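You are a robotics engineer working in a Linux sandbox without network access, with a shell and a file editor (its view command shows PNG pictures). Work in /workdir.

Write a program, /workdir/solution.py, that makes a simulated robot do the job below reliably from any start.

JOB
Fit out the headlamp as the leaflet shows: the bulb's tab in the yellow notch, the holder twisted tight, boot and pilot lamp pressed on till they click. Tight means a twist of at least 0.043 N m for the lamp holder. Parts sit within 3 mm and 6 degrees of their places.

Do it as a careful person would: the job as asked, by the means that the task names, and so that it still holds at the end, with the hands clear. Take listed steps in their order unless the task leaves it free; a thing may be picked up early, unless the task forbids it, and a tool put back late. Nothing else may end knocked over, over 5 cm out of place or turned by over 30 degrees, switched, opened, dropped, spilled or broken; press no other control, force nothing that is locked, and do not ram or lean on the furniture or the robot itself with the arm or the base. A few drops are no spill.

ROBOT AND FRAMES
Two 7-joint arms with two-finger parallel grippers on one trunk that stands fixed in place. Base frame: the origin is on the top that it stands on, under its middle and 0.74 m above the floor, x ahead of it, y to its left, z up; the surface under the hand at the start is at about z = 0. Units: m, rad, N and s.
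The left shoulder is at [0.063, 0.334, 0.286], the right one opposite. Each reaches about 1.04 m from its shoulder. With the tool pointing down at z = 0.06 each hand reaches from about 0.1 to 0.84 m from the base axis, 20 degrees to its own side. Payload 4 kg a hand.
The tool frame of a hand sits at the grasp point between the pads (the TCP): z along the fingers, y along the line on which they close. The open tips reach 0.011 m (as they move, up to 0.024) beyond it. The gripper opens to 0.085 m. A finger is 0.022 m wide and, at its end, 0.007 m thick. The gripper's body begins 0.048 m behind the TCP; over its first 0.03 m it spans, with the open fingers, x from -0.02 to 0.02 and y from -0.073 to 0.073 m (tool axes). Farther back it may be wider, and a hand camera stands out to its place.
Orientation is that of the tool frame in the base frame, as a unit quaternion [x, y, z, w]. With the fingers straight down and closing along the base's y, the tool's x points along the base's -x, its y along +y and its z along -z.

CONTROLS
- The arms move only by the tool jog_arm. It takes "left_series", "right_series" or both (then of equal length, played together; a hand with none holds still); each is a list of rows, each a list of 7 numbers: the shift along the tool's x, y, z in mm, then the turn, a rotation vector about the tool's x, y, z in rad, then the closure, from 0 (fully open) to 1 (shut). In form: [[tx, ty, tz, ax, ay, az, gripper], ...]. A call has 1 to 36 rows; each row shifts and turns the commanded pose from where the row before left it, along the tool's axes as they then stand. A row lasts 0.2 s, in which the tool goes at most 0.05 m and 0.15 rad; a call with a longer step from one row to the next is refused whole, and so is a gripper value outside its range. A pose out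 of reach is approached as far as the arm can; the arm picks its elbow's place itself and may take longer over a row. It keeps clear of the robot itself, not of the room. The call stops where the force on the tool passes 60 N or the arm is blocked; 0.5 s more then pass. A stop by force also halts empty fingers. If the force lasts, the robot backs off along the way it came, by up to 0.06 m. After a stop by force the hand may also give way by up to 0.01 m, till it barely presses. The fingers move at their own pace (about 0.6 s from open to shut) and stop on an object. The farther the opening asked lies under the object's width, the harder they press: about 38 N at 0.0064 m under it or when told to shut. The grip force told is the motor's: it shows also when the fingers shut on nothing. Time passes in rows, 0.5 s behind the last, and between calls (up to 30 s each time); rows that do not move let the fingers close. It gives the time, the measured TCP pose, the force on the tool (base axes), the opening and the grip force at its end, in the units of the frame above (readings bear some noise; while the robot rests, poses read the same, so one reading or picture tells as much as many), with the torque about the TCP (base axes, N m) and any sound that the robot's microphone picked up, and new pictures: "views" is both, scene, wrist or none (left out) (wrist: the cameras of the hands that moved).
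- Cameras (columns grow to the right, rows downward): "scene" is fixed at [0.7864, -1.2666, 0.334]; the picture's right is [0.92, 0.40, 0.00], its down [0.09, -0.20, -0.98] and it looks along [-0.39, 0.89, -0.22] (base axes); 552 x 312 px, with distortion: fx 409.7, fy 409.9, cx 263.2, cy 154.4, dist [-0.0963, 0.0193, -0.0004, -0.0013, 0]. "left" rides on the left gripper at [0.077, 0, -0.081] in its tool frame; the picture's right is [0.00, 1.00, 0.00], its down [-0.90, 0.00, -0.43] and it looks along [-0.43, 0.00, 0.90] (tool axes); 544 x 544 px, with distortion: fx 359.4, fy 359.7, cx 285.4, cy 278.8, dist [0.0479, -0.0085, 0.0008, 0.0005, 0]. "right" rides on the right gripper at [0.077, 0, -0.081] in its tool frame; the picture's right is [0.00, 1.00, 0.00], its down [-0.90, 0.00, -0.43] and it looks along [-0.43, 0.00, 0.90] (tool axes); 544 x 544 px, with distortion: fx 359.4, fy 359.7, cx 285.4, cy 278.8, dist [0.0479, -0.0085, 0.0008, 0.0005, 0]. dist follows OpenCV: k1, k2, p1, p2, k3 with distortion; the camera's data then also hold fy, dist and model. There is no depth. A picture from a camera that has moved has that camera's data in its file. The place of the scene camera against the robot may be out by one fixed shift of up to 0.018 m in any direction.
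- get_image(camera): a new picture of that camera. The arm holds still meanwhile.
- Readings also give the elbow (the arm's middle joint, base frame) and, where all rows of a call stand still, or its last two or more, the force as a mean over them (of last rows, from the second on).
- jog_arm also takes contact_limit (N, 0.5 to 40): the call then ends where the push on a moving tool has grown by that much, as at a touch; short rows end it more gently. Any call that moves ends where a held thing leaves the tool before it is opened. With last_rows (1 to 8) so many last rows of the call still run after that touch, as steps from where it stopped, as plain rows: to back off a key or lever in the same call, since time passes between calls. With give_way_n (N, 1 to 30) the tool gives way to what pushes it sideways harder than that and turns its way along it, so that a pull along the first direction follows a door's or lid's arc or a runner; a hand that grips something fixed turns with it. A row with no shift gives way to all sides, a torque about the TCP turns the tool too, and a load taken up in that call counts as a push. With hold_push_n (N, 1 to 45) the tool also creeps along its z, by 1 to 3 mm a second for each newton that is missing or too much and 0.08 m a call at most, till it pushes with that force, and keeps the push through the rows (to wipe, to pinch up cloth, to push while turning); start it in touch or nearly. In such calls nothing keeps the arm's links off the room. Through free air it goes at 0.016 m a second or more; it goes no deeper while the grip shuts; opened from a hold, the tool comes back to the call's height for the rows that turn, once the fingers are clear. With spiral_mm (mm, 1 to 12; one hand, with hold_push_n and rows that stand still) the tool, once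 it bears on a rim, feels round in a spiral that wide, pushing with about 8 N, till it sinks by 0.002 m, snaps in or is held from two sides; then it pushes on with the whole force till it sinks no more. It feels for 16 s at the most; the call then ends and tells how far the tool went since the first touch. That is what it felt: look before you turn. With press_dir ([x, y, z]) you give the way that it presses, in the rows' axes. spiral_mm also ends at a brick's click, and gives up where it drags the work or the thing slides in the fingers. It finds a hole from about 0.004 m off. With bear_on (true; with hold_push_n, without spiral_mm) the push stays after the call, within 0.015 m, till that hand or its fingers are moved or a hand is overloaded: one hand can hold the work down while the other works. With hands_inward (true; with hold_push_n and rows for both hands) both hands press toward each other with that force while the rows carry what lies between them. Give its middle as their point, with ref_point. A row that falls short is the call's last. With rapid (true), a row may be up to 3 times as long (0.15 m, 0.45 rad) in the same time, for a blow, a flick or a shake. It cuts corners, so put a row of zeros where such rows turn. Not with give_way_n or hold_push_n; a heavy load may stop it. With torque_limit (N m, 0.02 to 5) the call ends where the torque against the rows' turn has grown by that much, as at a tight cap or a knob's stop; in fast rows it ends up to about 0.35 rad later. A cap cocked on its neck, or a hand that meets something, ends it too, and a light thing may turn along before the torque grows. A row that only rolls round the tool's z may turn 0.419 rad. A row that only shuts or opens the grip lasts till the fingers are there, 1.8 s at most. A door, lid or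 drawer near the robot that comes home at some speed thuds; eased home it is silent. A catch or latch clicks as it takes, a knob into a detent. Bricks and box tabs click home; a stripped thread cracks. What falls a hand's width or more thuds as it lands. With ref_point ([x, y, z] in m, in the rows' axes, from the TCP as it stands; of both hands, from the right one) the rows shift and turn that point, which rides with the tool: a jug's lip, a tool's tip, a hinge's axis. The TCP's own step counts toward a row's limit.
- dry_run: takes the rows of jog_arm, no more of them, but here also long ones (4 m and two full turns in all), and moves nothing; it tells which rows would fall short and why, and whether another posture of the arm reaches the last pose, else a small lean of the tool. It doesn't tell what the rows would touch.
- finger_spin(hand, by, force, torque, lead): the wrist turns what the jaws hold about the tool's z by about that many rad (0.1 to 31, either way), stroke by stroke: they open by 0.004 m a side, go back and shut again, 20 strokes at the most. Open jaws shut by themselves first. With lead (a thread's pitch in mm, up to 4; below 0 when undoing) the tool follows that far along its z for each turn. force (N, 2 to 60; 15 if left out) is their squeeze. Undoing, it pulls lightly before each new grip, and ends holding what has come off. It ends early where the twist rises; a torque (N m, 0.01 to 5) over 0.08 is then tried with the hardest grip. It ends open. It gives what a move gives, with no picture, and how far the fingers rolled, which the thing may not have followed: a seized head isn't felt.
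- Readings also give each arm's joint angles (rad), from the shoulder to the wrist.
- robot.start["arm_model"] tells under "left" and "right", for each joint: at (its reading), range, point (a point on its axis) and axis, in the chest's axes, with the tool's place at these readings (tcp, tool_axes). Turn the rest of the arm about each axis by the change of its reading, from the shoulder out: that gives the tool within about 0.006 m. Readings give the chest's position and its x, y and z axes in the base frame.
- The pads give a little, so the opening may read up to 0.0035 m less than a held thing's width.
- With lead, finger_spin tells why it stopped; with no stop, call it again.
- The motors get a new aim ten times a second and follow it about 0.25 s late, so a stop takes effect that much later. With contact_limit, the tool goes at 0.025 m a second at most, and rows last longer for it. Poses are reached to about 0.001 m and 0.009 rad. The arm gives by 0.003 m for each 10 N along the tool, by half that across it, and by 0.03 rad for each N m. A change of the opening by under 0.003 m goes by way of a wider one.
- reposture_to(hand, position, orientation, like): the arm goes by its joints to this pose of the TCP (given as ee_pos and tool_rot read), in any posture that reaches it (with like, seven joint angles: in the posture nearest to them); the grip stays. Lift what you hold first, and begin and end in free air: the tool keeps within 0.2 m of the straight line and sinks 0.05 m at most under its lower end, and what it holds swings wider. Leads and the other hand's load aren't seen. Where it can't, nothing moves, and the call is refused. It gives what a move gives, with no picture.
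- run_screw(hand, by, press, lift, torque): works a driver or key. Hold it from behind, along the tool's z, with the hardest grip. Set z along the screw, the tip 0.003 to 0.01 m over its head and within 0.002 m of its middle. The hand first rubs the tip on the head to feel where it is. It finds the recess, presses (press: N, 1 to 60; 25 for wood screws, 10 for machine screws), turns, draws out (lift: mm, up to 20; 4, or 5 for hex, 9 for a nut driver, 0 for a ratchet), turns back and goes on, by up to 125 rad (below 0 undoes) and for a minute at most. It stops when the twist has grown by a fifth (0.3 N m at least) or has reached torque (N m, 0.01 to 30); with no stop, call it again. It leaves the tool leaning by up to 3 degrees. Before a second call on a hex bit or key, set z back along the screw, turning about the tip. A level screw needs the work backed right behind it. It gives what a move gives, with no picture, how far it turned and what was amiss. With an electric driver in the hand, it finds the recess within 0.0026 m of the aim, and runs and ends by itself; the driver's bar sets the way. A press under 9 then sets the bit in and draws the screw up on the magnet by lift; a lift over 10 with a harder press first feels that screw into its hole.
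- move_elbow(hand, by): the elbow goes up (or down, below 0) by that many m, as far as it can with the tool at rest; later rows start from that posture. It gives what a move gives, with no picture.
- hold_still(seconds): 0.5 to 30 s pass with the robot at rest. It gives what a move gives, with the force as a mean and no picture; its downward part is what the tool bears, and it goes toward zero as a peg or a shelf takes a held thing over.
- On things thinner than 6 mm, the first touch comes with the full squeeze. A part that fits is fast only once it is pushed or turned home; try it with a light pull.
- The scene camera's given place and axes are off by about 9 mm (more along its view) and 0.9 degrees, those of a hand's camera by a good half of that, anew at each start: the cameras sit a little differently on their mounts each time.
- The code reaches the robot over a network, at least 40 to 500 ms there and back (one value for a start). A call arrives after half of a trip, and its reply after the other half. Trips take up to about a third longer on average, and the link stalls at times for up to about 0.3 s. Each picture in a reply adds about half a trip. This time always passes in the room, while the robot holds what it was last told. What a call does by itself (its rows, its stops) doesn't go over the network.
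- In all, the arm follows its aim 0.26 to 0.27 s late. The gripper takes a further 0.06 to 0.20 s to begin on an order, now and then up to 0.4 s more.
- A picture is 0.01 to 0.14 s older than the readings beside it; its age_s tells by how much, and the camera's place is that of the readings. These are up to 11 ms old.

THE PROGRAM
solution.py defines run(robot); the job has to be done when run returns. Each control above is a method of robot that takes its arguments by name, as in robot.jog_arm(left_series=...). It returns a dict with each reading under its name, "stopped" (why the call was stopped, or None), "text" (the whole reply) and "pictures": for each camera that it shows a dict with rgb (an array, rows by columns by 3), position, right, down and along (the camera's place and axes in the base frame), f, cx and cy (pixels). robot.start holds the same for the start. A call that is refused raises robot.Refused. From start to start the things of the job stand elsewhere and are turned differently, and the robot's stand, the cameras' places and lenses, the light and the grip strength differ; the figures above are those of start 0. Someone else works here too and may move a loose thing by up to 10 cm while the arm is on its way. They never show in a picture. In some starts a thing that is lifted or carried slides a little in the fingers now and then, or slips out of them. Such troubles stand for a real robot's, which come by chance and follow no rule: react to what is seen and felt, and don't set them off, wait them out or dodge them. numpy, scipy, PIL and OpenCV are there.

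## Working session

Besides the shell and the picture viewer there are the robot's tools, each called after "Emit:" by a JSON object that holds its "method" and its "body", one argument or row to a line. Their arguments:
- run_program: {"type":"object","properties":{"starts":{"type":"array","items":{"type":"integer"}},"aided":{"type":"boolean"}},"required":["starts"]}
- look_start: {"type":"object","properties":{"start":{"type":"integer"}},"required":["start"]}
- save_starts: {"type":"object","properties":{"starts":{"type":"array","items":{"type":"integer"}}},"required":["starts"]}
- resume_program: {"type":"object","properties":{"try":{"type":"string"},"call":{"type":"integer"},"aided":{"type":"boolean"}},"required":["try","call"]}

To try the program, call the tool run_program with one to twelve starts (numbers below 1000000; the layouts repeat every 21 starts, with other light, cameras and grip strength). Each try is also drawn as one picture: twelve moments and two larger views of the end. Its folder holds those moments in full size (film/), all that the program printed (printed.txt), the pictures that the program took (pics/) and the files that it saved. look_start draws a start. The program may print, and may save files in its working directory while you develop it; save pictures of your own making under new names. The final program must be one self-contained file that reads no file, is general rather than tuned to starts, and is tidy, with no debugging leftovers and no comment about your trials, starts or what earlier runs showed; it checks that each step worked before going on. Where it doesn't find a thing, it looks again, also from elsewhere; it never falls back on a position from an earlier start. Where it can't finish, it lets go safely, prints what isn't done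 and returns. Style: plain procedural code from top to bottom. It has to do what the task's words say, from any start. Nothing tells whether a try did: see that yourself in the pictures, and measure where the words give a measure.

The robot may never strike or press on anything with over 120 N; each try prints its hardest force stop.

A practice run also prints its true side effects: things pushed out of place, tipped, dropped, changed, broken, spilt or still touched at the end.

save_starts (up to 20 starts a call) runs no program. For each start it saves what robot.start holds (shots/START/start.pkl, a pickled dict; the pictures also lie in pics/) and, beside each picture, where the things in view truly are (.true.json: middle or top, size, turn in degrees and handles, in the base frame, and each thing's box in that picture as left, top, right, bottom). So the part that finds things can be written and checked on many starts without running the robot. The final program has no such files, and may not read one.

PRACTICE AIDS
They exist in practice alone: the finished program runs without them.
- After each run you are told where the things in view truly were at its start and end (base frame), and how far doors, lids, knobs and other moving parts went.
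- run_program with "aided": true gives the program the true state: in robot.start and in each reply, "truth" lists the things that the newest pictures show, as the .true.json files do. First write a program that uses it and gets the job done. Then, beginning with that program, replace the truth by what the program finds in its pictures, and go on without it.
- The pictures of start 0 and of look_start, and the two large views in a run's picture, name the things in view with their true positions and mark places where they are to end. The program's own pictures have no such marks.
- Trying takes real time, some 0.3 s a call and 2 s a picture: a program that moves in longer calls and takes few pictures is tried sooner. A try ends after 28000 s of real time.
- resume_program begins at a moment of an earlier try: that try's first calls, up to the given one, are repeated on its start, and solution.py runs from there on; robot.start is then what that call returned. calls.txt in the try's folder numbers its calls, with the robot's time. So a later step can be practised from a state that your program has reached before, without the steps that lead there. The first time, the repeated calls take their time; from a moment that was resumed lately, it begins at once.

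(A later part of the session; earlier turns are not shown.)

View /workdir/runs/012_start3/film.png

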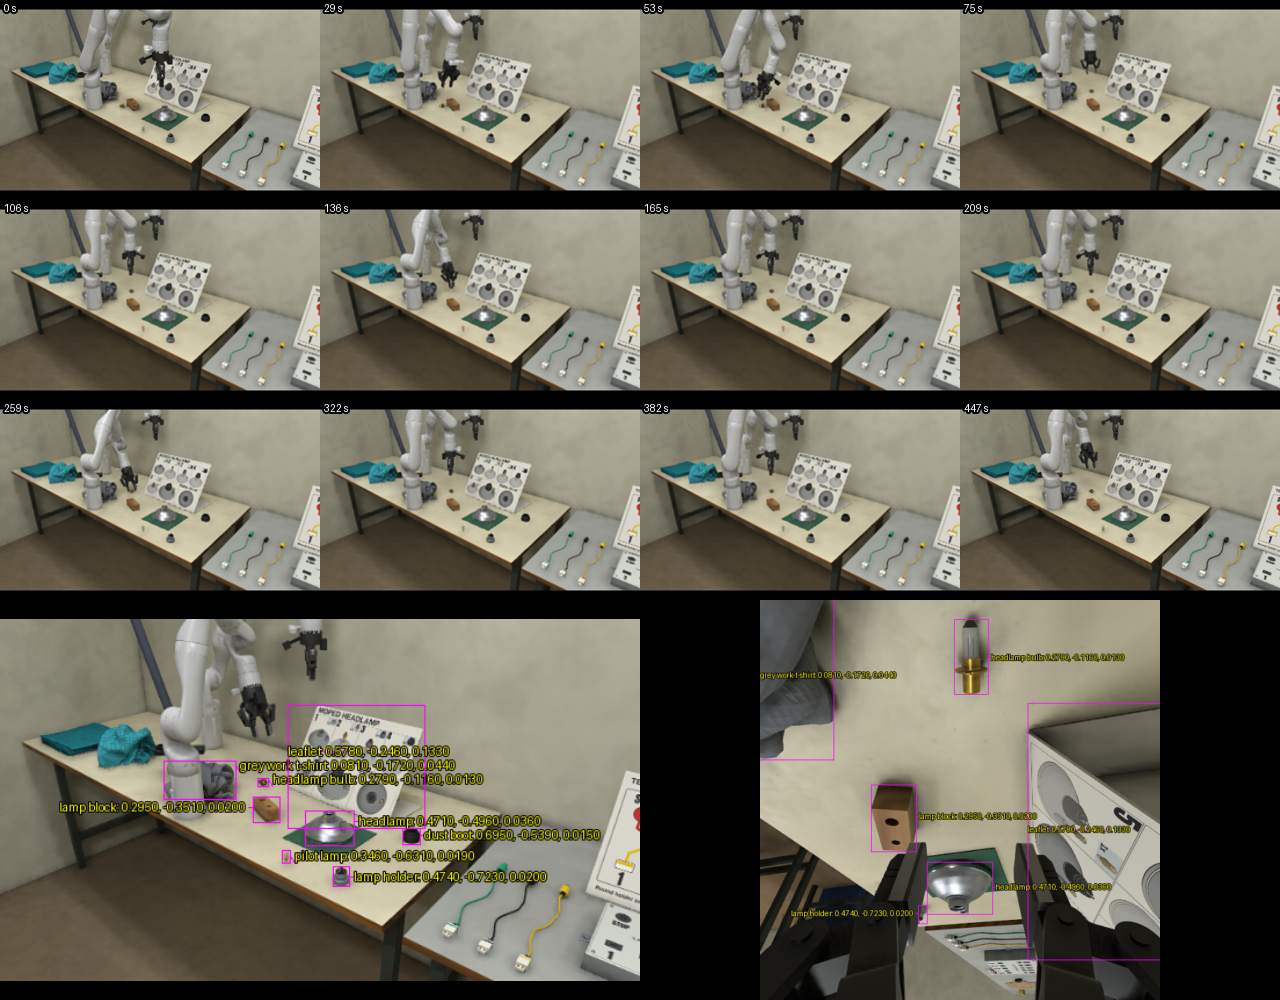

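```bash
cd /workdir; ls; wc -l src/*; cat mk.sh; cat src/a_head.py src/b_cam.py src/c_model.py
```

```text
__pycache__
dev
mk.sh
pics
runs
shots
show.py
solution.py
src
start0
tmp
tools.py
   81 src/a_head.py
  144 src/b_cam.py
  164 src/c_model.py
  112 src/d_find.py
  190 src/e_lamp.py
  182 src/f_arm.py
  130 src/g_plan.py
  133 src/h_look.py
  241 src/i_steps.py
 1377 total
#!/bin/bash
# ./mk.sh dev [extra] | final
cd /workdir
if [ "$1" = final ]; then cat src/[a-z]_*.py | grep -v "DEBUG" > solution.py
else cat src/[a-z]_*.py dev/wrap.py $2 > solution.py; fi
python -m py_compile solution.py && wc -l solution.py; python -m pyflakes solution.py 2>/dev/null | head
"""Fit out a headlamp with one arm: bulb, lamp holder, dust boot and pilot lamp, in that order."""
import itertools
import math
from types import SimpleNamespace as Bag

import cv2
import numpy as np
from scipy.ndimage import distance_transform_edt, gaussian_filter1d, map_coordinates
from scipy.spatial.transform import Rotation

MM = 0.001
UP = np.array([0.0, 0.0, 1.0])
DEGREES = np.radians(np.arange(360))
MAT_TOP = 3 * MM
MAT_HALF = 95 * MM
LAMP_RIM = 68.4 * MM
DEBUG = False

arm = Bag()     # the robot, the working hand, its last reading and its commanded pose
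cam = Bag()     # the hand camera's mount and the table's colour as that camera sees it
lamp = Bag()    # the headlamp's axis, the direction of its pilot socket and that of its yellow notch
table = Bag()   # the mat's middle and a map of where the table is bare


# ---------------------------------------------------------------- geometry

def heading(angle):
    return np.stack([np.cos(angle), np.sin(angle), np.zeros_like(angle, float)], -1)


def bearing(vector):
    return math.atan2(vector[1], vector[0])


def wrap(angle, lowest=-math.pi):
    return (angle - lowest) % (2 * math.pi) + lowest


def unit(vectors):
    return vectors / (np.linalg.norm(vectors, axis=-1, keepdims=True) + 1e-12)


def dot(a, b):
    return (a * b).sum(-1)


def apart(a, b):
    """The level distance between points."""
    return np.linalg.norm((a - b)[..., :2], axis=-1)


def turn(rotvec):
    return Rotation.from_rotvec(rotvec).as_matrix()


def at_height(point, z):
    return np.array([point[0], point[1], z])


def circle(centre, radius, angles):
    return centre + radius * heading(angles)


def ramp(values, low, high):
    """0 at low, 1 at high, straight between them."""
    return np.clip((values - low) / (high - low), 0, 1)


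def solve(residuals, start, scales, spread=30.0, expected=None):
    """Robust Gauss-Newton, one round for each scale. spread keeps the result near what is expected."""
    x = np.array(start, float)
    expected = x.copy() if expected is None else np.array(expected, float)
    prior = np.ones(len(x)) / np.square(spread)
    for scale in scales:
        r = residuals(x)
        slopes = np.array([(residuals(x + 1e-6 * e) - r) / 1e-6 for e in np.eye(len(x))]).T
        slopes[np.abs(slopes) > 1e6] = 0
        weighted = slopes / (1 + (r / scale) ** 2)[:, None]
        x -= np.linalg.solve(slopes.T @ weighted + np.diag(prior), weighted.T @ r + prior * (x - expected))
    return x


# ---------------------------------------------------------------- pictures

def make_view(picture, tcp=None, tool=None, opening=None):
    """A picture with its lens and place; with a tool pose, the place follows from the camera's mount."""
    view = Bag(rgb=picture["rgb"].astype(np.float32), tcp=tcp, tool=tool, opening=opening, tint=None, clear=None,
               lens=np.array([[picture["f"], 0, picture["cx"]], [0, picture["fy"], picture["cy"]], [0, 0, 1]]),
               dist=np.array(picture["dist"], float), eye=np.array(picture["position"], float),
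               axes=np.column_stack([picture["right"], picture["down"], picture["along"]]))
    if tcp is not None:
        place_view(view, cam.at, cam.axes)
    return view


def place_view(view, at, axes):
    view.eye, view.axes = view.tcp + view.tool @ at, view.tool @ axes


def project(view, points):
    local = (np.asarray(points) - view.eye) @ view.axes
    depth = np.maximum(local[..., 2], 5 * MM)
    x, y = local[..., 0] / depth, local[..., 1] / depth
    k1, k2, p1, p2, k3 = view.dist
    r2 = np.minimum(x * x + y * y, 1.6)
    gain = 1 + r2 * (k1 + r2 * (k2 + r2 * k3))
    u = x * gain + 2 * p1 * x * y + p2 * (r2 + 2 * x * x)
    v = y * gain + 2 * p2 * x * y + p1 * (r2 + 2 * y * y)
    return np.stack([u * view.lens[0, 0] + view.lens[0, 2], v * view.lens[1, 1] + view.lens[1, 2]], -1)


def sight_lines(view, pixels):
    """The rays through these pixels, in the camera's axes."""
    flat = cv2.undistortPoints(np.asarray(pixels, float).reshape(-1, 1, 2), view.lens, view.dist).reshape(-1, 2)
    return np.column_stack([flat, np.ones(len(flat))])


def on_plane(view, pixels, z):
    rays = sight_lines(view, pixels) @ view.axes.T
    return view.eye + rays * ((z - view.eye[2]) / np.minimum(rays[:, 2], -0.02))[:, None]


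def sample(image, pixels):
    """The image between its pixels; zero outside it."""
    if image.ndim == 3:
        return np.stack([sample(image[..., c], pixels) for c in range(image.shape[2])], -1)
    return map_coordinates(image, [pixels[..., 1], pixels[..., 0]], order=1, cval=0.0)


def finger_tip(opening):
    """How far the fingertips reach beyond the TCP at this opening."""
    swing = min(0.8, max(0.0, opening / 2 - 5 * MM) / 0.057)
    return 24 * MM - 0.057 * (1 - math.sqrt(1 - swing ** 2))


def clear_of_fingers(view):
    """1 where the picture shows the room, 0 on the fingers and along its border."""
    if view.clear is None:
        view.clear = np.zeros(view.rgb.shape[:2], np.float32)
        view.clear[3:-3, 3:-3] = 1
        gap, tip = view.opening / 2, finger_tip(view.opening)
        pad = [(x, y, z) for x in (-0.012, 0.012) for y in (gap - 0.0005, gap + 0.009) for z in (tip + 0.001, tip - 0.04)]
        link = [(x, y, z) for x in (-0.008, 0.008) for y, z in
                ((gap + 0.004, tip - 0.006), (gap + 0.014, tip - 0.012), (gap + 0.02, tip - 0.04), (gap + 0.004, tip - 0.04))]
        knuckle = [(x, y, z) for x in (-0.005, 0.02) for y, z in
                   ((gap, tip - 0.04), (gap + 0.025, tip - 0.036), (0.075, -0.045), (0.075, -0.065), (gap * 0.7, -0.065))]
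        for side in (1, -1):
            for block in (pad, link, knuckle):
                corners = project(view, view.tcp + (np.array(block) * [1, side, 1]) @ view.tool.T)
                cv2.fillConvexPoly(view.clear, cv2.convexHull(np.round(corners).astype(np.int32)), 0)
    return view.clear


def greenness(rgb):
    return (rgb[..., 1] - np.maximum(rgb[..., 0], 0.9 * rgb[..., 2])) / (rgb.sum(-1) + 10)


def find_edges(image, pixels, normals, reach):
    """Along each normal, the offset and strength of the sharpest change, nearer ones preferred."""
    steps = np.arange(-reach - 2, reach + 2.01, 0.5)
    profiles = sample(image, pixels[:, None] + normals[:, None] * steps[:, None])
    change = gaussian_filter1d(profiles, 1.4, axis=1, order=1, mode="nearest") * 2
    strength = np.linalg.norm(change, axis=-1) if image.ndim == 3 else np.maximum(change, 0)
    before, here, after = strength[:, 3:-5], strength[:, 4:-4], strength[:, 5:-3]
    peaks = here * (here >= before) * (here >= after)
    rows, best = np.arange(len(pixels)), np.argmax(np.sqrt(peaks) * np.exp(-(steps[4:-4] / reach) ** 2), 1)
    a, b, c = before[rows, best], here[rows, best], after[rows, best]
    return steps[4:-4][best] + 0.25 * np.clip((a - c) / (a - 2 * b + c - 1e-9), -1, 1), peaks[rows, best]


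# ---------------------------------------------------------------- the mat, and the camera's mount

def find_mat(view):
    """The green patch that has the mat's size: its outline in pixels, its middle and its turn; or None."""
    green = (cv2.GaussianBlur(greenness(view.rgb), (0, 0), 0.8) > 0.045).astype(np.uint8)
    for line in cv2.findContours(green, cv2.RETR_EXTERNAL, cv2.CHAIN_APPROX_NONE)[0]:
        if len(line) > 60:
            middle, size, degrees = cv2.minAreaRect(on_plane(view, line[:, 0], MAT_TOP)[:, :2].astype(np.float32))
            if np.abs(np.array(size) - 2 * MAT_HALF).max() < 0.035:
                return Bag(line=line[:, 0].astype(float), middle=at_height(middle, 0), yaw=math.radians(degrees))
    return None


def mat_edge_rays(view, line):
    along = unit(gaussian_filter1d(line, 4, axis=0, order=1, mode="wrap"))[::4]
    pixels, outward = line[::4], along[:, ::-1] * [-1, 1]
    red = view.rgb[..., 0]
    inside, outside = sample(red, pixels - 5 * outward), sample(red, pixels + 5 * outward)
    offsets, _ = find_edges(red, pixels, outward, 4)
    return sight_lines(view, (pixels + outward * offsets[:, None])[(outside > 2 * inside) & (inside > 0)])


def mat_misfit(view, rays, x, y, yaw):
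    """Each ray's distance in pixels from the nearest side of the mat."""
    misfits = []
    for side in range(4):
        outward = heading(yaw + side * math.pi / 2)
        point = np.array([x, y, MAT_TOP]) + outward * MAT_HALF
        if (view.eye - point) @ outward > 0:
            point[2] = 0
        normal = np.cross(np.cross(UP, outward), point - view.eye) @ view.axes
        misfits.append(rays @ normal / math.hypot(normal[0], normal[1]) * view.lens[0, 0])
    return np.take_along_axis(np.array(misfits), np.abs(misfits).argmin(0)[None], 0)[0]


def calibrate(views):
    """Fits the camera's mount to the mat's edges. Gives the mat's middle and turn, or None."""
    seen = [(view, mat) for view in views if (mat := find_mat(view))]
    if len(seen) < 4:
        return None
    edges, first = [(view, mat_edge_rays(view, mat.line)) for view, mat in seen], seen[0][1]

    def misfit(x):
        for view, _ in edges:
            place_view(view, cam.at + x[:3], cam.axes @ turn(x[3:6]))
        return np.concatenate([mat_misfit(view, rays, *x[6:]) for view, rays in edges])

    x = solve(misfit, [0, 0, 0, 0, 0, 0, *first.middle[:2], first.yaw], [20, 10, 5, 3, 2, 1, 1, 0.7, 0.7])
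    good = np.median(np.abs(misfit(x))) < 1.0
    if good:
        cam.at, cam.axes = cam.at + x[:3], cam.axes @ turn(x[3:6])
    for view in views:
        place_view(view, cam.at, cam.axes)
    return (np.array([x[6], x[7], 0]), x[8]) if good else None


# ---------------------------------------------------------------- the parts as stacks of cylinders

NOTHING, GLASS, BRASS, BLACK, SLATE, TAN, GROUND, WOOD = range(8)

# Heights are from a part's foot, the end that goes in first. In stack (radius, bottom, top, material), bores (radius,
# height) and grips (width, bottom, top) they are in mm. The first grip is the one for fitting.
#   sunk: pieces of the stack that the headlamp hides    tilts: degrees at which it can lie
#   slack: degrees from which it drops back on its foot  steepest: the hand's largest lean in fitting it
#   opening: of the fingers round it                     tips: the fingertips' lowest place in fitting it
#   entry, seat, home: its foot's height above the table just clear of the headlamp, pushed in, and finished
BULB = Bag(
    name="bulb", colour=BRASS, height=52 * MM, middle=38 * MM, radius=11 * MM, bores=[], sunk=4,
    stack=[(4.1, 0.3, 3.4, BLACK), (5.5, 3.4, 5, BLACK), (6.8, 5, 25.8, GLASS), (7.6, 25.8, 34.3, BRASS),
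           (13.5, 34.3, 35.2, BRASS), (7.2, 35.2, 49.8, BRASS), (7.2, 49.8, 50.5, BLACK), (6.4, 50.5, 51.6, BLACK)],
    tilts=(76, 112), slack=0, steepest=65, grips=[(14.7, 39, 50), (15.2, 24, 32)], opening=42 * MM, tips=38.5 * MM,
    entry=74 * MM, seat=33 * MM, home=33 * MM, push=4)
HOLDER = Bag(
    name="lamp holder", colour=SLATE, height=40 * MM, middle=12 * MM, radius=20 * MM, bores=[], sunk=0,
    stack=[(20.25, 0.5, 12.6, SLATE), (13, 12.6, 28.2, SLATE), (13, 28.2, 30.7, BLACK)],
    tilts=(110, 90), slack=25, steepest=30, grips=[(26.7, 16.5, 30), (40.5, 1, 12)], opening=56 * MM, tips=15.5 * MM,
    entry=89 * MM, seat=62 * MM, home=59 * MM, push=7)
BOOT = Bag(
    name="dust boot", colour=BLACK, height=30 * MM, middle=14 * MM, radius=24 * MM, sunk=0,
    bores=[(20.5, 0), (14, 30), (14, 26)],
    stack=[(24.1, 0.5, 17.5, BLACK), (23, 17.5, 21, BLACK), (20, 21, 25.8, BLACK), (17, 25.8, 30.6, BLACK)],
    tilts=(90, 115), slack=25, steepest=30, grips=[(48, 6, 17)], opening=68 * MM, tips=5 * MM,
    entry=103 * MM, seat=55 * MM, home=55 * MM, push=12)
PILOT = Bag(
    name="pilot lamp", colour=TAN, height=37 * MM, middle=25 * MM, radius=9 * MM, bores=[], sunk=2,
    stack=[(4.6, 1, 10.5, GLASS), (5.1, 10.5, 16.4, TAN), (8.35, 16.4, 19.6, TAN), (7.45, 19.6, 35.4, TAN),
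           (6.35, 35.4, 37.1, TAN)],
    tilts=(90,), slack=0, steepest=60, grips=[(16, 23, 35)], opening=34 * MM, tips=19.5 * MM,
    entry=67 * MM, seat=45 * MM, home=45 * MM, push=11)
PARTS = (BULB, HOLDER, BOOT, PILOT)


def render(part, foot, axis, view, rays):
    """What each ray (base axes) meets of a part standing on foot along axis: its material, and the point."""
    start = view.eye - foot
    z0, dz = start @ axis, rays @ axis
    dz = np.where(np.abs(dz) < 1e-9, 1e-9, dz)
    flat0, flat = start - z0 * axis, rays - dz[:, None] * axis
    a, b, c = (flat * flat).sum(1) + 1e-12, flat @ flat0, flat0 @ flat0
    material, depth = np.zeros(len(rays), np.uint8), np.full(len(rays), 9.0)
    for radius, bottom, top, made_of in part.stack:
        root = np.sqrt(np.maximum(b * b - a * (c - (radius * MM) ** 2), 0))
        ends = (bottom * MM - z0) / dz, (top * MM - z0) / dz
        enter = np.maximum((-b - root) / a, np.minimum(*ends))
        hit = (enter < np.minimum((-b + root) / a, np.maximum(*ends))) & (enter < depth)
        material[hit], depth[hit] = made_of, enter[hit]
    if part.bores:
        reach = [((z * MM - z0) / dz, radius * MM) for radius, z in part.bores]
        material[np.all([a * t * t + 2 * b * t + c < radius ** 2 for t, radius in reach], 0)] = NOTHING
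    return material, view.eye + rays * depth[:, None]


def window(view, centre, radius, cells):
    """A square of about cells x cells pixels round a point, with their rays."""
    distance = max(0.03, (centre - view.eye) @ view.axes[:, 2])
    half = radius / distance * view.lens[0, 0] * np.linalg.norm(centre - view.eye) / distance
    step = max(1.0, 2 * half / cells)
    offsets = np.arange(-half, half, step)
    pixels = np.stack(np.meshgrid(offsets, offsets), -1) + project(view, centre)
    return pixels, sight_lines(view, pixels) @ view.axes.T, step


def outline(part, foot, axis, view):
    """Points where a material of the part ends in the picture: pixels, outward normals, places."""
    pixels, rays, step = window(view, foot + axis * part.height / 2, 34 * MM, 220)
    material, places = render(part, foot, axis, view, rays)
    material, places = material.reshape(pixels.shape[:2]), places.reshape(*pixels.shape[:2], 3)
    found = [(np.zeros((0, 2)), np.zeros((0, 2)), np.zeros((0, 3)))]
    for made_of in (BRASS, BLACK, SLATE, TAN):
        for line in cv2.findContours((material == made_of).astype(np.uint8), cv2.RETR_LIST, cv2.CHAIN_APPROX_NONE)[0]:
            if len(line) > 20:
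                along = gaussian_filter1d(line[:, 0].astype(float), 2, axis=0, order=1, mode="wrap")
                straight = np.linalg.norm(along, axis=1) > 0.85
                (x, y), normals = line[straight, 0].T, unit(along[straight])[:, ::-1] * [-1, 1]
                found.append((pixels[y, x] + 0.45 * step * normals, normals, places[y, x]))
    pixels, normals, places = (np.concatenate(column) for column in zip(*found))
    clear = clear_of_fingers(view)
    keep = (sample(clear, pixels + 3 * normals) > 0.9) & (sample(clear, pixels - 2 * normals) > 0.9)
    return pixels[keep], normals[keep], places[keep]


# ---------------------------------------------------------------- colours

def learn_table(views, middle, yaw):
    """Takes the table's colour from a band round the mat."""
    band = [middle + heading(yaw + side * math.pi / 2) * (MAT_HALF + gap) + heading(yaw + (side + 1) * math.pi / 2) * along
            for side in range(4) for gap in (0.015, 0.03) for along in np.linspace(-0.1, 0.1, 21)]
    colours = np.concatenate([sample(view.rgb, project(view, band)) for view in views])
    cam.table = np.median(colours[colours.sum(1) > 0.6 * np.median(colours.sum(1))], 0)


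def tint(view):
    """Each pixel against the table's colour: log brightness, redness and yellowness."""
    if view.tint is None:
        share = view.rgb / cam.table.astype(np.float32)
        level = share.mean(2)
        hue = cv2.GaussianBlur((share[..., :2] - share[..., 1:]) / (level[..., None] + 0.08), (0, 0), 0.7)
        view.tint = np.dstack([np.log(level + 0.08), hue])
    return view.tint


def likeness(tints, material):
    """How well these tints suit a material, from 0 to 1."""
    light, red, yellow = tints[..., 0], tints[..., 1], tints[..., 2]
    if material == BRASS:
        return ramp(yellow - red, 0.08, 0.18) * ramp(red, 0.0, 0.05)
    if material == BLACK:
        return ramp(light, -0.7, -1.15) * ramp(np.abs(red), 0.2, 0.1)
    if material == SLATE:
        return ramp(red + 0.5 * yellow, -0.01, -0.06) * ramp(red, -0.18, -0.12) * ramp(light, -1.5, -1.2)
    if material == TAN:
        return (ramp(red + 0.02 * light, 0.02, 0.045) * ramp(red + 0.08 * light, 0.14, 0.1)
                * ramp(yellow - red, -0.035, -0.01) * ramp(yellow - red, 0.16, 0.11))
    if material == WOOD:
        return ramp(red + 0.08 * light, 0.1, 0.14) * ramp(yellow - red, 0.1, 0.04)
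    if material == GLASS:
        return 0.35 + 0.5 * ramp(red + yellow, 0.02, -0.04) * ramp(red, -0.3, -0.2)
    table = ramp(np.abs(red + 0.02 * light), 0.04, 0.025) * ramp(np.abs(yellow + 0.07 * light), 0.07, 0.045)
    return np.maximum(table * ramp(light, -1.1, -0.8), ramp(red, -0.15, -0.25))


def seen_mean(views, points, measure):
    """The mean of a measure of the tints at these points, over the views that show them."""
    total, count = 0.0, 1e-3
    for view in views:
        pixels = project(view, points)
        clear = sample(clear_of_fingers(view), pixels)
        total, count = total + measure(sample(tint(view), pixels)) * clear, count + clear
    return total / count


def snap_to_edges(part, views, place, start, spread, reaches=(5, 3, 2, 2)):
    """Fits the part's outline to the edges in the views. place(x) gives its foot and axis.
    Gives x and the share of the outline that then lies on an edge."""
    x, share = np.array(start, float), 0.0
    for reach in reaches:
        foot, axis = place(x)
        matches, count = [], 0
        for view in views:
            pixels, normals, places = outline(part, foot, axis, view)
            if len(pixels):
                offsets, strength = find_edges(tint(view) * np.float32([1, 2.5, 2.5]), pixels, normals, reach)
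                weight = np.sqrt(ramp(strength, 0.012, 0.06))
                matches.append((view, places - foot, normals, (project(view, places) * normals).sum(1) + offsets, weight))
                count += len(pixels)
        if count < 20:
            return x, 0.0

        def misfit(y):
            new_foot, new_axis = place(y)
            swing = turn(np.cross(axis, new_axis))
            return np.concatenate([((project(view, new_foot + arms @ swing.T) * normals).sum(1) - edge) * weight
                                   for view, arms, normals, edge, weight in matches])

        x = solve(misfit, x, [reach / 2, reach / 3], spread / math.sqrt(count / 12), start)
        weight = np.concatenate([match[4] for match in matches])
        share = np.mean(weight * (np.abs(misfit(x)) < 1.2 * weight))
    return x, share
```

```bash
cd /workdir; cat src/d_find.py src/e_lamp.py
```

```text
# ---------------------------------------------------------------- finding the parts

def ground_grid(centre, half, z, cell):
    offsets = np.arange(-half, half + cell / 2, cell)
    x, y = np.meshgrid(offsets + centre[0], offsets + centre[1])
    return np.stack([x, y, np.full_like(x, z)], -1)


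def disc_mean(image, inner, outer):
    """The mean over a ring round each cell; radii in cells."""
    offsets = np.arange(-math.ceil(outer), math.ceil(outer) + 1)
    distance = np.hypot(*np.meshgrid(offsets, offsets))
    ring = ((distance >= inner) & (distance <= outer)).astype(np.float32)
    return cv2.filter2D(image.astype(np.float32), -1, ring / ring.sum(), borderType=cv2.BORDER_CONSTANT)


def sightings(part, views, centre, half):
    """Places where a patch of the part's colour and size has table round it, the likeliest first."""
    cell = 2 * MM
    grid, size = ground_grid(centre, half, min(part.middle, 25 * MM), cell), part.radius / cell
    total, weight = np.zeros(grid.shape[:2]), np.zeros(grid.shape[:2])
    for view in views:
        pixels = project(view, grid)
        clear, tints = sample(clear_of_fingers(view), pixels), sample(tint(view), pixels)
        own, ring = likeness(tints, part.colour) * clear, (size * 1.3 + 3, size * 1.3 + 9)
        seen, seen_round = disc_mean(clear, 0, size), disc_mean(clear, *ring) + 0.01
        patch = disc_mean(own, 0, size) / (seen + 0.01) - 1.5 * disc_mean(own, *ring) / seen_round
        table = disc_mean(likeness(tints, GROUND) * clear, *ring) / seen_round
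        trust = ramp(seen, 0.6, 1.0) * (0.3 / np.linalg.norm(grid - view.eye, axis=2))
        total += trust * np.maximum(patch, 0) * ramp(table, 0.15, 0.5)
        weight += trust
    score, places = total / (weight + 0.2), []
    score[apart(grid, lamp.at) < LAMP_RIM] = 0
    while score.max() > 0.1 and len(places) < 4:
        places.append(grid[np.unravel_index(score.argmax(), score.shape)])
        if DEBUG: print('      sighting',part.name,places[-1]*1000,round(score.max(),2))
        score[apart(grid, places[-1]) < 0.04] = 0
    return places


def tilt_of(pose):
    return math.acos(np.clip(pose.axis[2], -1, 1))


def middle_of(part, pose):
    return pose.foot + pose.axis * part.middle


def resting(part, x, y, tilt, direction, lift=0.0):
    """Foot and axis of a part that rests on the table with its middle over x, y."""
    axis = heading(direction) * math.sin(tilt) + UP * math.cos(tilt)
    low = min(min(z * MM * axis[2] - radius * MM * abs(math.sin(tilt)) for radius, *ends, _ in part.stack for z in ends),
              part.height * axis[2])
    return at_height(np.array([x, y, 0]) - axis * part.middle, lift - low), axis


def colour_fit(part, views, centre):
    """A function that tells how well a pose of the part covers its colours in the views, from -1 to 1."""
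    windows = []
    for view in views:
        pixels, rays, step = window(view, centre, 48 * MM, 56)
        clear, tints = sample(clear_of_fingers(view), pixels).ravel(), sample(tint(view), pixels).reshape(-1, 3)
        clear = clear * (1 - likeness(tints, WOOD))
        gains = np.array([0 * clear] + [(2 * likeness(tints, m) - 1) * clear for m in range(GLASS, GROUND)])
        area = (step * np.linalg.norm(centre - view.eye) / view.lens[0, 0] / part.radius) ** 2 / math.pi
        windows.append((view, rays, gains * area, np.arange(len(rays))))
    return lambda foot, axis: sum(gains[render(part, foot, axis, view, rays)[0], every].sum()
                                  for view, rays, gains, every in windows) / len(views)


def climb(score, start, steps, rounds):
    """Pattern search for the highest score."""
    x, steps, best = np.array(start, float), np.diag(steps).astype(float), score(start)
    for _ in range(rounds):
        for step in steps[steps.any(1)]:
            for sign in (1, -1):
                while (tried := score(x + sign * step)) > best:
                    x, best = x + sign * step, tried
        steps /= 2
    return best, x


def fit_part(part, views, near):
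    """The pose (standing, on its head or lying) in which the part best explains the views, or None."""
    fit = colour_fit(part, views, near)

    def score(x):
        return fit(*resting(part, *x))

    poses = [climb(score, [*near[:2], tilt, 0], [6 * MM, 6 * MM, 0, 0], 3) for tilt in (0, math.pi)]
    lying = [climb(score, [*near[:2], math.radians(tilt), direction], [5 * MM, 5 * MM, 0, 0], 1)
             for tilt in part.tilts for direction in np.arange(12) * math.pi / 6]
    poses += [climb(score, x, [3 * MM, 3 * MM, 0, 0.25], 3) for _, x in sorted(lying, key=lambda pose: -pose[0])[:3]]
    best = None
    for _, x in poses:
        lies = 0 < x[2] < math.pi
        spread = np.array([10 * MM, 10 * MM, 0.05 if lies else 1e-4, 0.3, 2.5 * MM])
        x, edges = snap_to_edges(part, views, lambda y: resting(part, *y), [*x, 0], spread)
        cover = score(x)
        if DEBUG: print('      hyp',x[:2]*1000,np.degrees(x[2:4]),round(x[4]*1000,1),round(cover,2),round(edges,2))
        quality = cover + 1.5 * edges + (0.1 if x[2] < 0.5 else 0) - 30 * max(0, -x[4])
        if cover > 0.3 and edges > 0.5 and (best is None or quality > best.quality):
            foot, axis = resting(part, *x)
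            best = Bag(foot=foot, axis=axis, quality=quality, shape=part)
    if best:
        ring = circle(best.foot + best.axis * part.height / 2, 42 * MM, DEGREES[::6])
        alike = seen_mean(views, ring, lambda tints: likeness(tints, part.colour))
        best.quality -= 1.5 * np.mean(alike * (apart(ring, lamp.at) > LAMP_RIM + 0.015))
        if DEBUG: print('      fit',part.name,best.foot*1000,best.axis,round(best.quality,2))
    return best if best and best.quality > 1.5 else None


# ---------------------------------------------------------------- finding the headlamp, and the parts' turns

RIM_TOP = 16.7 * MM
SOCKET_OUT, SOCKET_TOP, SOCKET_RADIUS = 50.1 * MM, 61.6 * MM, 9.3 * MM


def socket_place():
    return lamp.at + heading(lamp.yaw) * SOCKET_OUT


def ring_fit(views, centre, radius, weights, reaches):
    """Fits a level circle to the edges in the views. Gives its centre and the share of it that was seen."""
    angles, share = np.arange(120) * math.pi / 60, 0.0
    for reach in reaches:
        matches = []
        for view in views:
            pixels = project(view, circle(centre, radius, angles))
            normals = unit(np.roll(pixels, 1, 0) - np.roll(pixels, -1, 0))[:, ::-1] * [-1, 1]
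            offsets, strength = find_edges(tint(view) * np.float32(weights), pixels, normals, reach)
            clear = np.minimum(*(sample(clear_of_fingers(view), pixels + side * normals) for side in (3, -3)))
            matches.append((view, normals, (pixels * normals).sum(1) + offsets, (clear > 0.9) * ramp(strength, 0.02, 0.08)))

        def misfit(x):
            points = circle(centre + [*x, 0], radius, angles)
            return np.concatenate([((project(view, points) * normals).sum(1) - edge) * weight
                                   for view, normals, edge, weight in matches])

        shift = solve(misfit, [0, 0], [reach / 2, reach / 3, reach / 4], 0.01)
        weight = np.concatenate([match[3] for match in matches])
        share = np.mean(weight * (np.abs(misfit(shift)) < 1.3 * weight))
        centre = centre + [*shift, 0]
    return centre, share


def find_lamp(views, near, half):
    """Looks for the headlamp's rim and its pilot socket, and notes them. Tells whether both are known."""
    cell = 2 * MM
    grid = ground_grid(near, half + 0.09, RIM_TOP, cell)
    steel = seen_mean(views, grid, lambda tints: 2 * likeness(tints, SLATE) - 1)
    score = disc_mean(steel, 0.75 * LAMP_RIM / cell, LAMP_RIM / cell) - disc_mean(steel, LAMP_RIM / cell, 1.2 * LAMP_RIM / cell)
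    score[np.abs(grid - near)[..., :2].max(2) > half] = -9
    best = grid[np.unravel_index(score.argmax(), score.shape)]
    rim, share = ring_fit(views, best, LAMP_RIM, (1, 2.5, 2.5), (8, 4, 2))
    if DEBUG: print('   rim',best*1000,rim*1000,share,score.max())
    if share < 0.35:
        return False
    lamp.yaw_known = lamp.yaw_known and apart(rim, lamp.at) < 8 * MM
    lamp.at = at_height(rim, 0)
    middles = circle(lamp.at + UP * SOCKET_TOP, SOCKET_OUT, DEGREES)[:, None]
    hole, ring = (seen_mean(views, circle(middles, radius, DEGREES[::30]), lambda tints: tints[..., 0])
                  for radius in (3 * MM, 7.5 * MM))
    contrast = np.percentile(ring, 25, axis=1) - np.percentile(hole, 60, axis=1)
    if lamp.yaw_known:
        contrast[np.abs(wrap(DEGREES - lamp.yaw)) > 0.7] = 0
    socket, share = ring_fit(views, middles[contrast.argmax(), 0], SOCKET_RADIUS, (1, 1, 1), (4, 2))
    if DEBUG: print('   socket',contrast.max(),share,np.linalg.norm((socket - lamp.at)[:2])*1000)
    if contrast.max() > 0.3 and share > 0.5 and abs(apart(socket, lamp.at) - SOCKET_OUT) < 2 * MM:
        lamp.yaw, lamp.yaw_known = bearing(socket - lamp.at), True
    return lamp.yaw_known


def peak(values, width):
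    """The direction in which values, one for each degree, are highest over about that many degrees; and how high."""
    smooth = gaussian_filter1d(values, width / 2.5, mode="wrap")
    return DEGREES[smooth.argmax()], smooth.max()


def yellow_notch(views):
    """The direction of the yellow mark on the headlamp's collar, or None."""
    points = circle(lamp.at + UP * 55 * MM, np.array([20, 22, 24])[:, None, None] * MM, DEGREES)
    direction, height = peak(seen_mean(views, points, lambda tints: ramp(tints[..., 2], 0.0, 0.5)).mean(0), 14)
    if DEBUG: print('   notch',height)
    return direction if height > 0.12 else None


def on_part(pose, points):
    """Base-frame places of points given from the foot of a nearly upright part."""
    return pose.foot + points @ turn(np.cross(UP, pose.axis)).T


def contacts_line(views, pose):
    """The direction of the line through the two contacts on the bulb's cap."""
    cell, half, score = 0.25 * MM, 11 * MM, np.zeros(360)
    grid = ground_grid([0, 0], half, 52 * MM, cell)
    pairs = (circle(ground_grid([0, 0], 3 * MM, 0, cell).reshape(-1, 1, 3), 3.3 * MM, DEGREES)[..., :2] + half) / cell
    for view in views:
        light = sample(tint(view)[..., 0], project(view, on_part(pose, grid)))
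        dark = np.percentile(light[np.hypot(grid[..., 0], grid[..., 1]) < 5.5 * MM], 30)
        bright = ramp(light, dark + 0.1, dark + 0.6)
        spots = sample(disc_mean(bright, 0, 1.9 * MM / cell) - disc_mean(bright, 2.3 * MM / cell, 3 * MM / cell), pairs)
        score += np.minimum(spots, np.roll(spots, 180, 1)).max(0)
    return peak(score, 12)[0]


def bulb_turn(views, pose, expected=None):
    """The direction of the bulb's tab, which lies across its contacts; None where its side is in doubt."""
    direction = contacts_line(views, pose) + math.pi / 2
    if expected is not None:
        return expected + wrap(2 * (direction - expected)) / 2
    angles = direction + np.array([0, math.pi])[:, None] + np.radians([-5, -2, 2, 5])
    points = on_part(pose, circle(UP * 36 * MM, np.array([14.8, 15.4, 16])[:, None, None, None] * MM, angles))
    evidence = np.zeros(2)
    for view in views:
        pixels = project(view, points)
        material, places = render(BULB, pose.foot, pose.axis, view, (points - view.eye).reshape(-1, 3))
        hidden = (material > GLASS) & ((places - pose.foot) @ pose.axis > BULB.middle / 2)
        clear = sample(clear_of_fingers(view), pixels) * ~hidden.reshape(points.shape[:-1])
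        evidence += ((2 * likeness(sample(tint(view), pixels), BRASS) - 1) * clear).mean((0, 2))
    if DEBUG: print('      tab',evidence)
    return None if np.ptp(evidence) < 0.6 else direction + math.pi * evidence.argmax()


def holder_turn(views, pose, expected=None):
    """The direction of the holder's red terminal. A rivet stands by each of the three; green follows red."""
    def ring(radii, z, measure):
        return seen_mean(views, on_part(pose, circle(UP * z * MM, np.array(radii)[:, None, None] * MM, DEGREES)), measure).mean(0)

    rivets = ring((8.5, 9.5, 10.5), 31.3, lambda tints: ramp(tints[..., 1], 0.08, 0.3) * ramp(tints[..., 2], 0.0, 0.12))
    direction = peak(rivets + np.roll(rivets, 120) + np.roll(rivets, 240), 16)[0]
    if expected is not None:
        return expected + wrap(3 * (direction - expected)) / 3
    redness = gaussian_filter1d(ring((5, 6, 7), 32, lambda tints: tints[..., 1]), 15, mode="wrap")
    thirds = (round(math.degrees(direction)) + np.arange(0, 360, 120)) % 360
    if DEBUG: print('      red',redness[thirds])
    return DEGREES[thirds[(redness[thirds] - 2 * np.roll(redness[thirds], -1)).argmax()]]


def part_turn(part, views, pose, expected=None):
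    """How a nearly upright bulb or holder is turned; None for the other parts, which look the same all round."""
    if tilt_of(pose) > 0.5 or part not in (BULB, HOLDER):
        return None
    return (bulb_turn if part is BULB else holder_turn)(views, pose, expected)


def station(part):
    return socket_place() if part is PILOT else lamp.at


def find_on_lamp(part, views):
    """The part's pose where it sits on or in its place on the headlamp, or None."""
    shape, best = Bag(**{**vars(part), "stack": part.stack[part.sunk:]}), None
    middle = station(part) + UP * (part.home + part.middle)
    cover_of, spread = colour_fit(shape, views, middle), np.array([2 * MM, 2 * MM, 4 * MM, 0.05, 0.05])

    def place(x):
        axis = unit(np.array([x[3], x[4], 1]))
        return middle + x[:3] - axis * part.middle, axis

    for lift in (0, 4, 8, 14):
        x, edges = snap_to_edges(shape, views, place, [0, 0, lift * MM, 0, 0], spread)
        foot, axis = place(x)
        cover = cover_of(foot, axis)
        if DEBUG: print('      on lamp',lift,x[:3]*1000,np.degrees(x[3:]),round(cover,2),round(edges,2))
        if cover > 0.3 and edges > 0.5 and (best is None or cover + 1.5 * edges > best.quality):
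            best = Bag(foot=foot, axis=axis, quality=cover + 1.5 * edges, shape=shape)
    return best


def find_again(part, view, pose):
    """Corrects the level place of a part from a closer view. Tells whether it is still there."""
    shift, edges = snap_to_edges(pose.shape, [view], lambda x: (pose.foot + [*x, 0], pose.axis), [0, 0], np.full(2, 5 * MM))
    pose.foot = pose.foot + [*shift, 0]
    cover = colour_fit(pose.shape, [view], middle_of(part, pose))(pose.foot, pose.axis)
    if DEBUG: print('      again',shift*1000,round(cover,2),round(edges,2))
    return edges > 0.4 and cover > 0.15 and np.linalg.norm(shift) < 5 * MM


def find_in_hand(part, view, expected):
    """Where the held part is, given where it was when gripped; it may have slid down or out of the fingers."""
    across = np.cross(view.tool[:, 1], expected.axis)
    frame, spread = np.array([expected.axis, across, view.tool[:, 1]]), np.array([4 * MM, 0.8 * MM, 0.8 * MM, 0.03, 0.02])
    middle, best = expected.foot + expected.axis * part.middle, None

    def place(x):
        axis = unit(expected.axis + x[3:] @ frame[1:])
        return middle + x[:3] @ frame - axis * part.middle, axis

    slides = [-UP * depth * MM for depth in (0, 3, 6, 9, 12, -3)]
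    if view.tool[2, 2] > -0.98:
        slides += [view.tool[:, 2] * depth * MM for depth in (5, 10)]
    for slide in slides:
        x, share = snap_to_edges(part, [view], place, [*(frame @ slide), 0, 0], spread, (4, 3, 2))
        share -= 5 * np.linalg.norm(slide)
        if DEBUG: print('      ',slide*1000,x[:3]*1000,np.degrees(x[3:]),round(share,2))
        if best is None or share > best.quality:
            foot, axis = place(x)
            best = Bag(foot=foot, axis=axis, quality=share)
    return best
```

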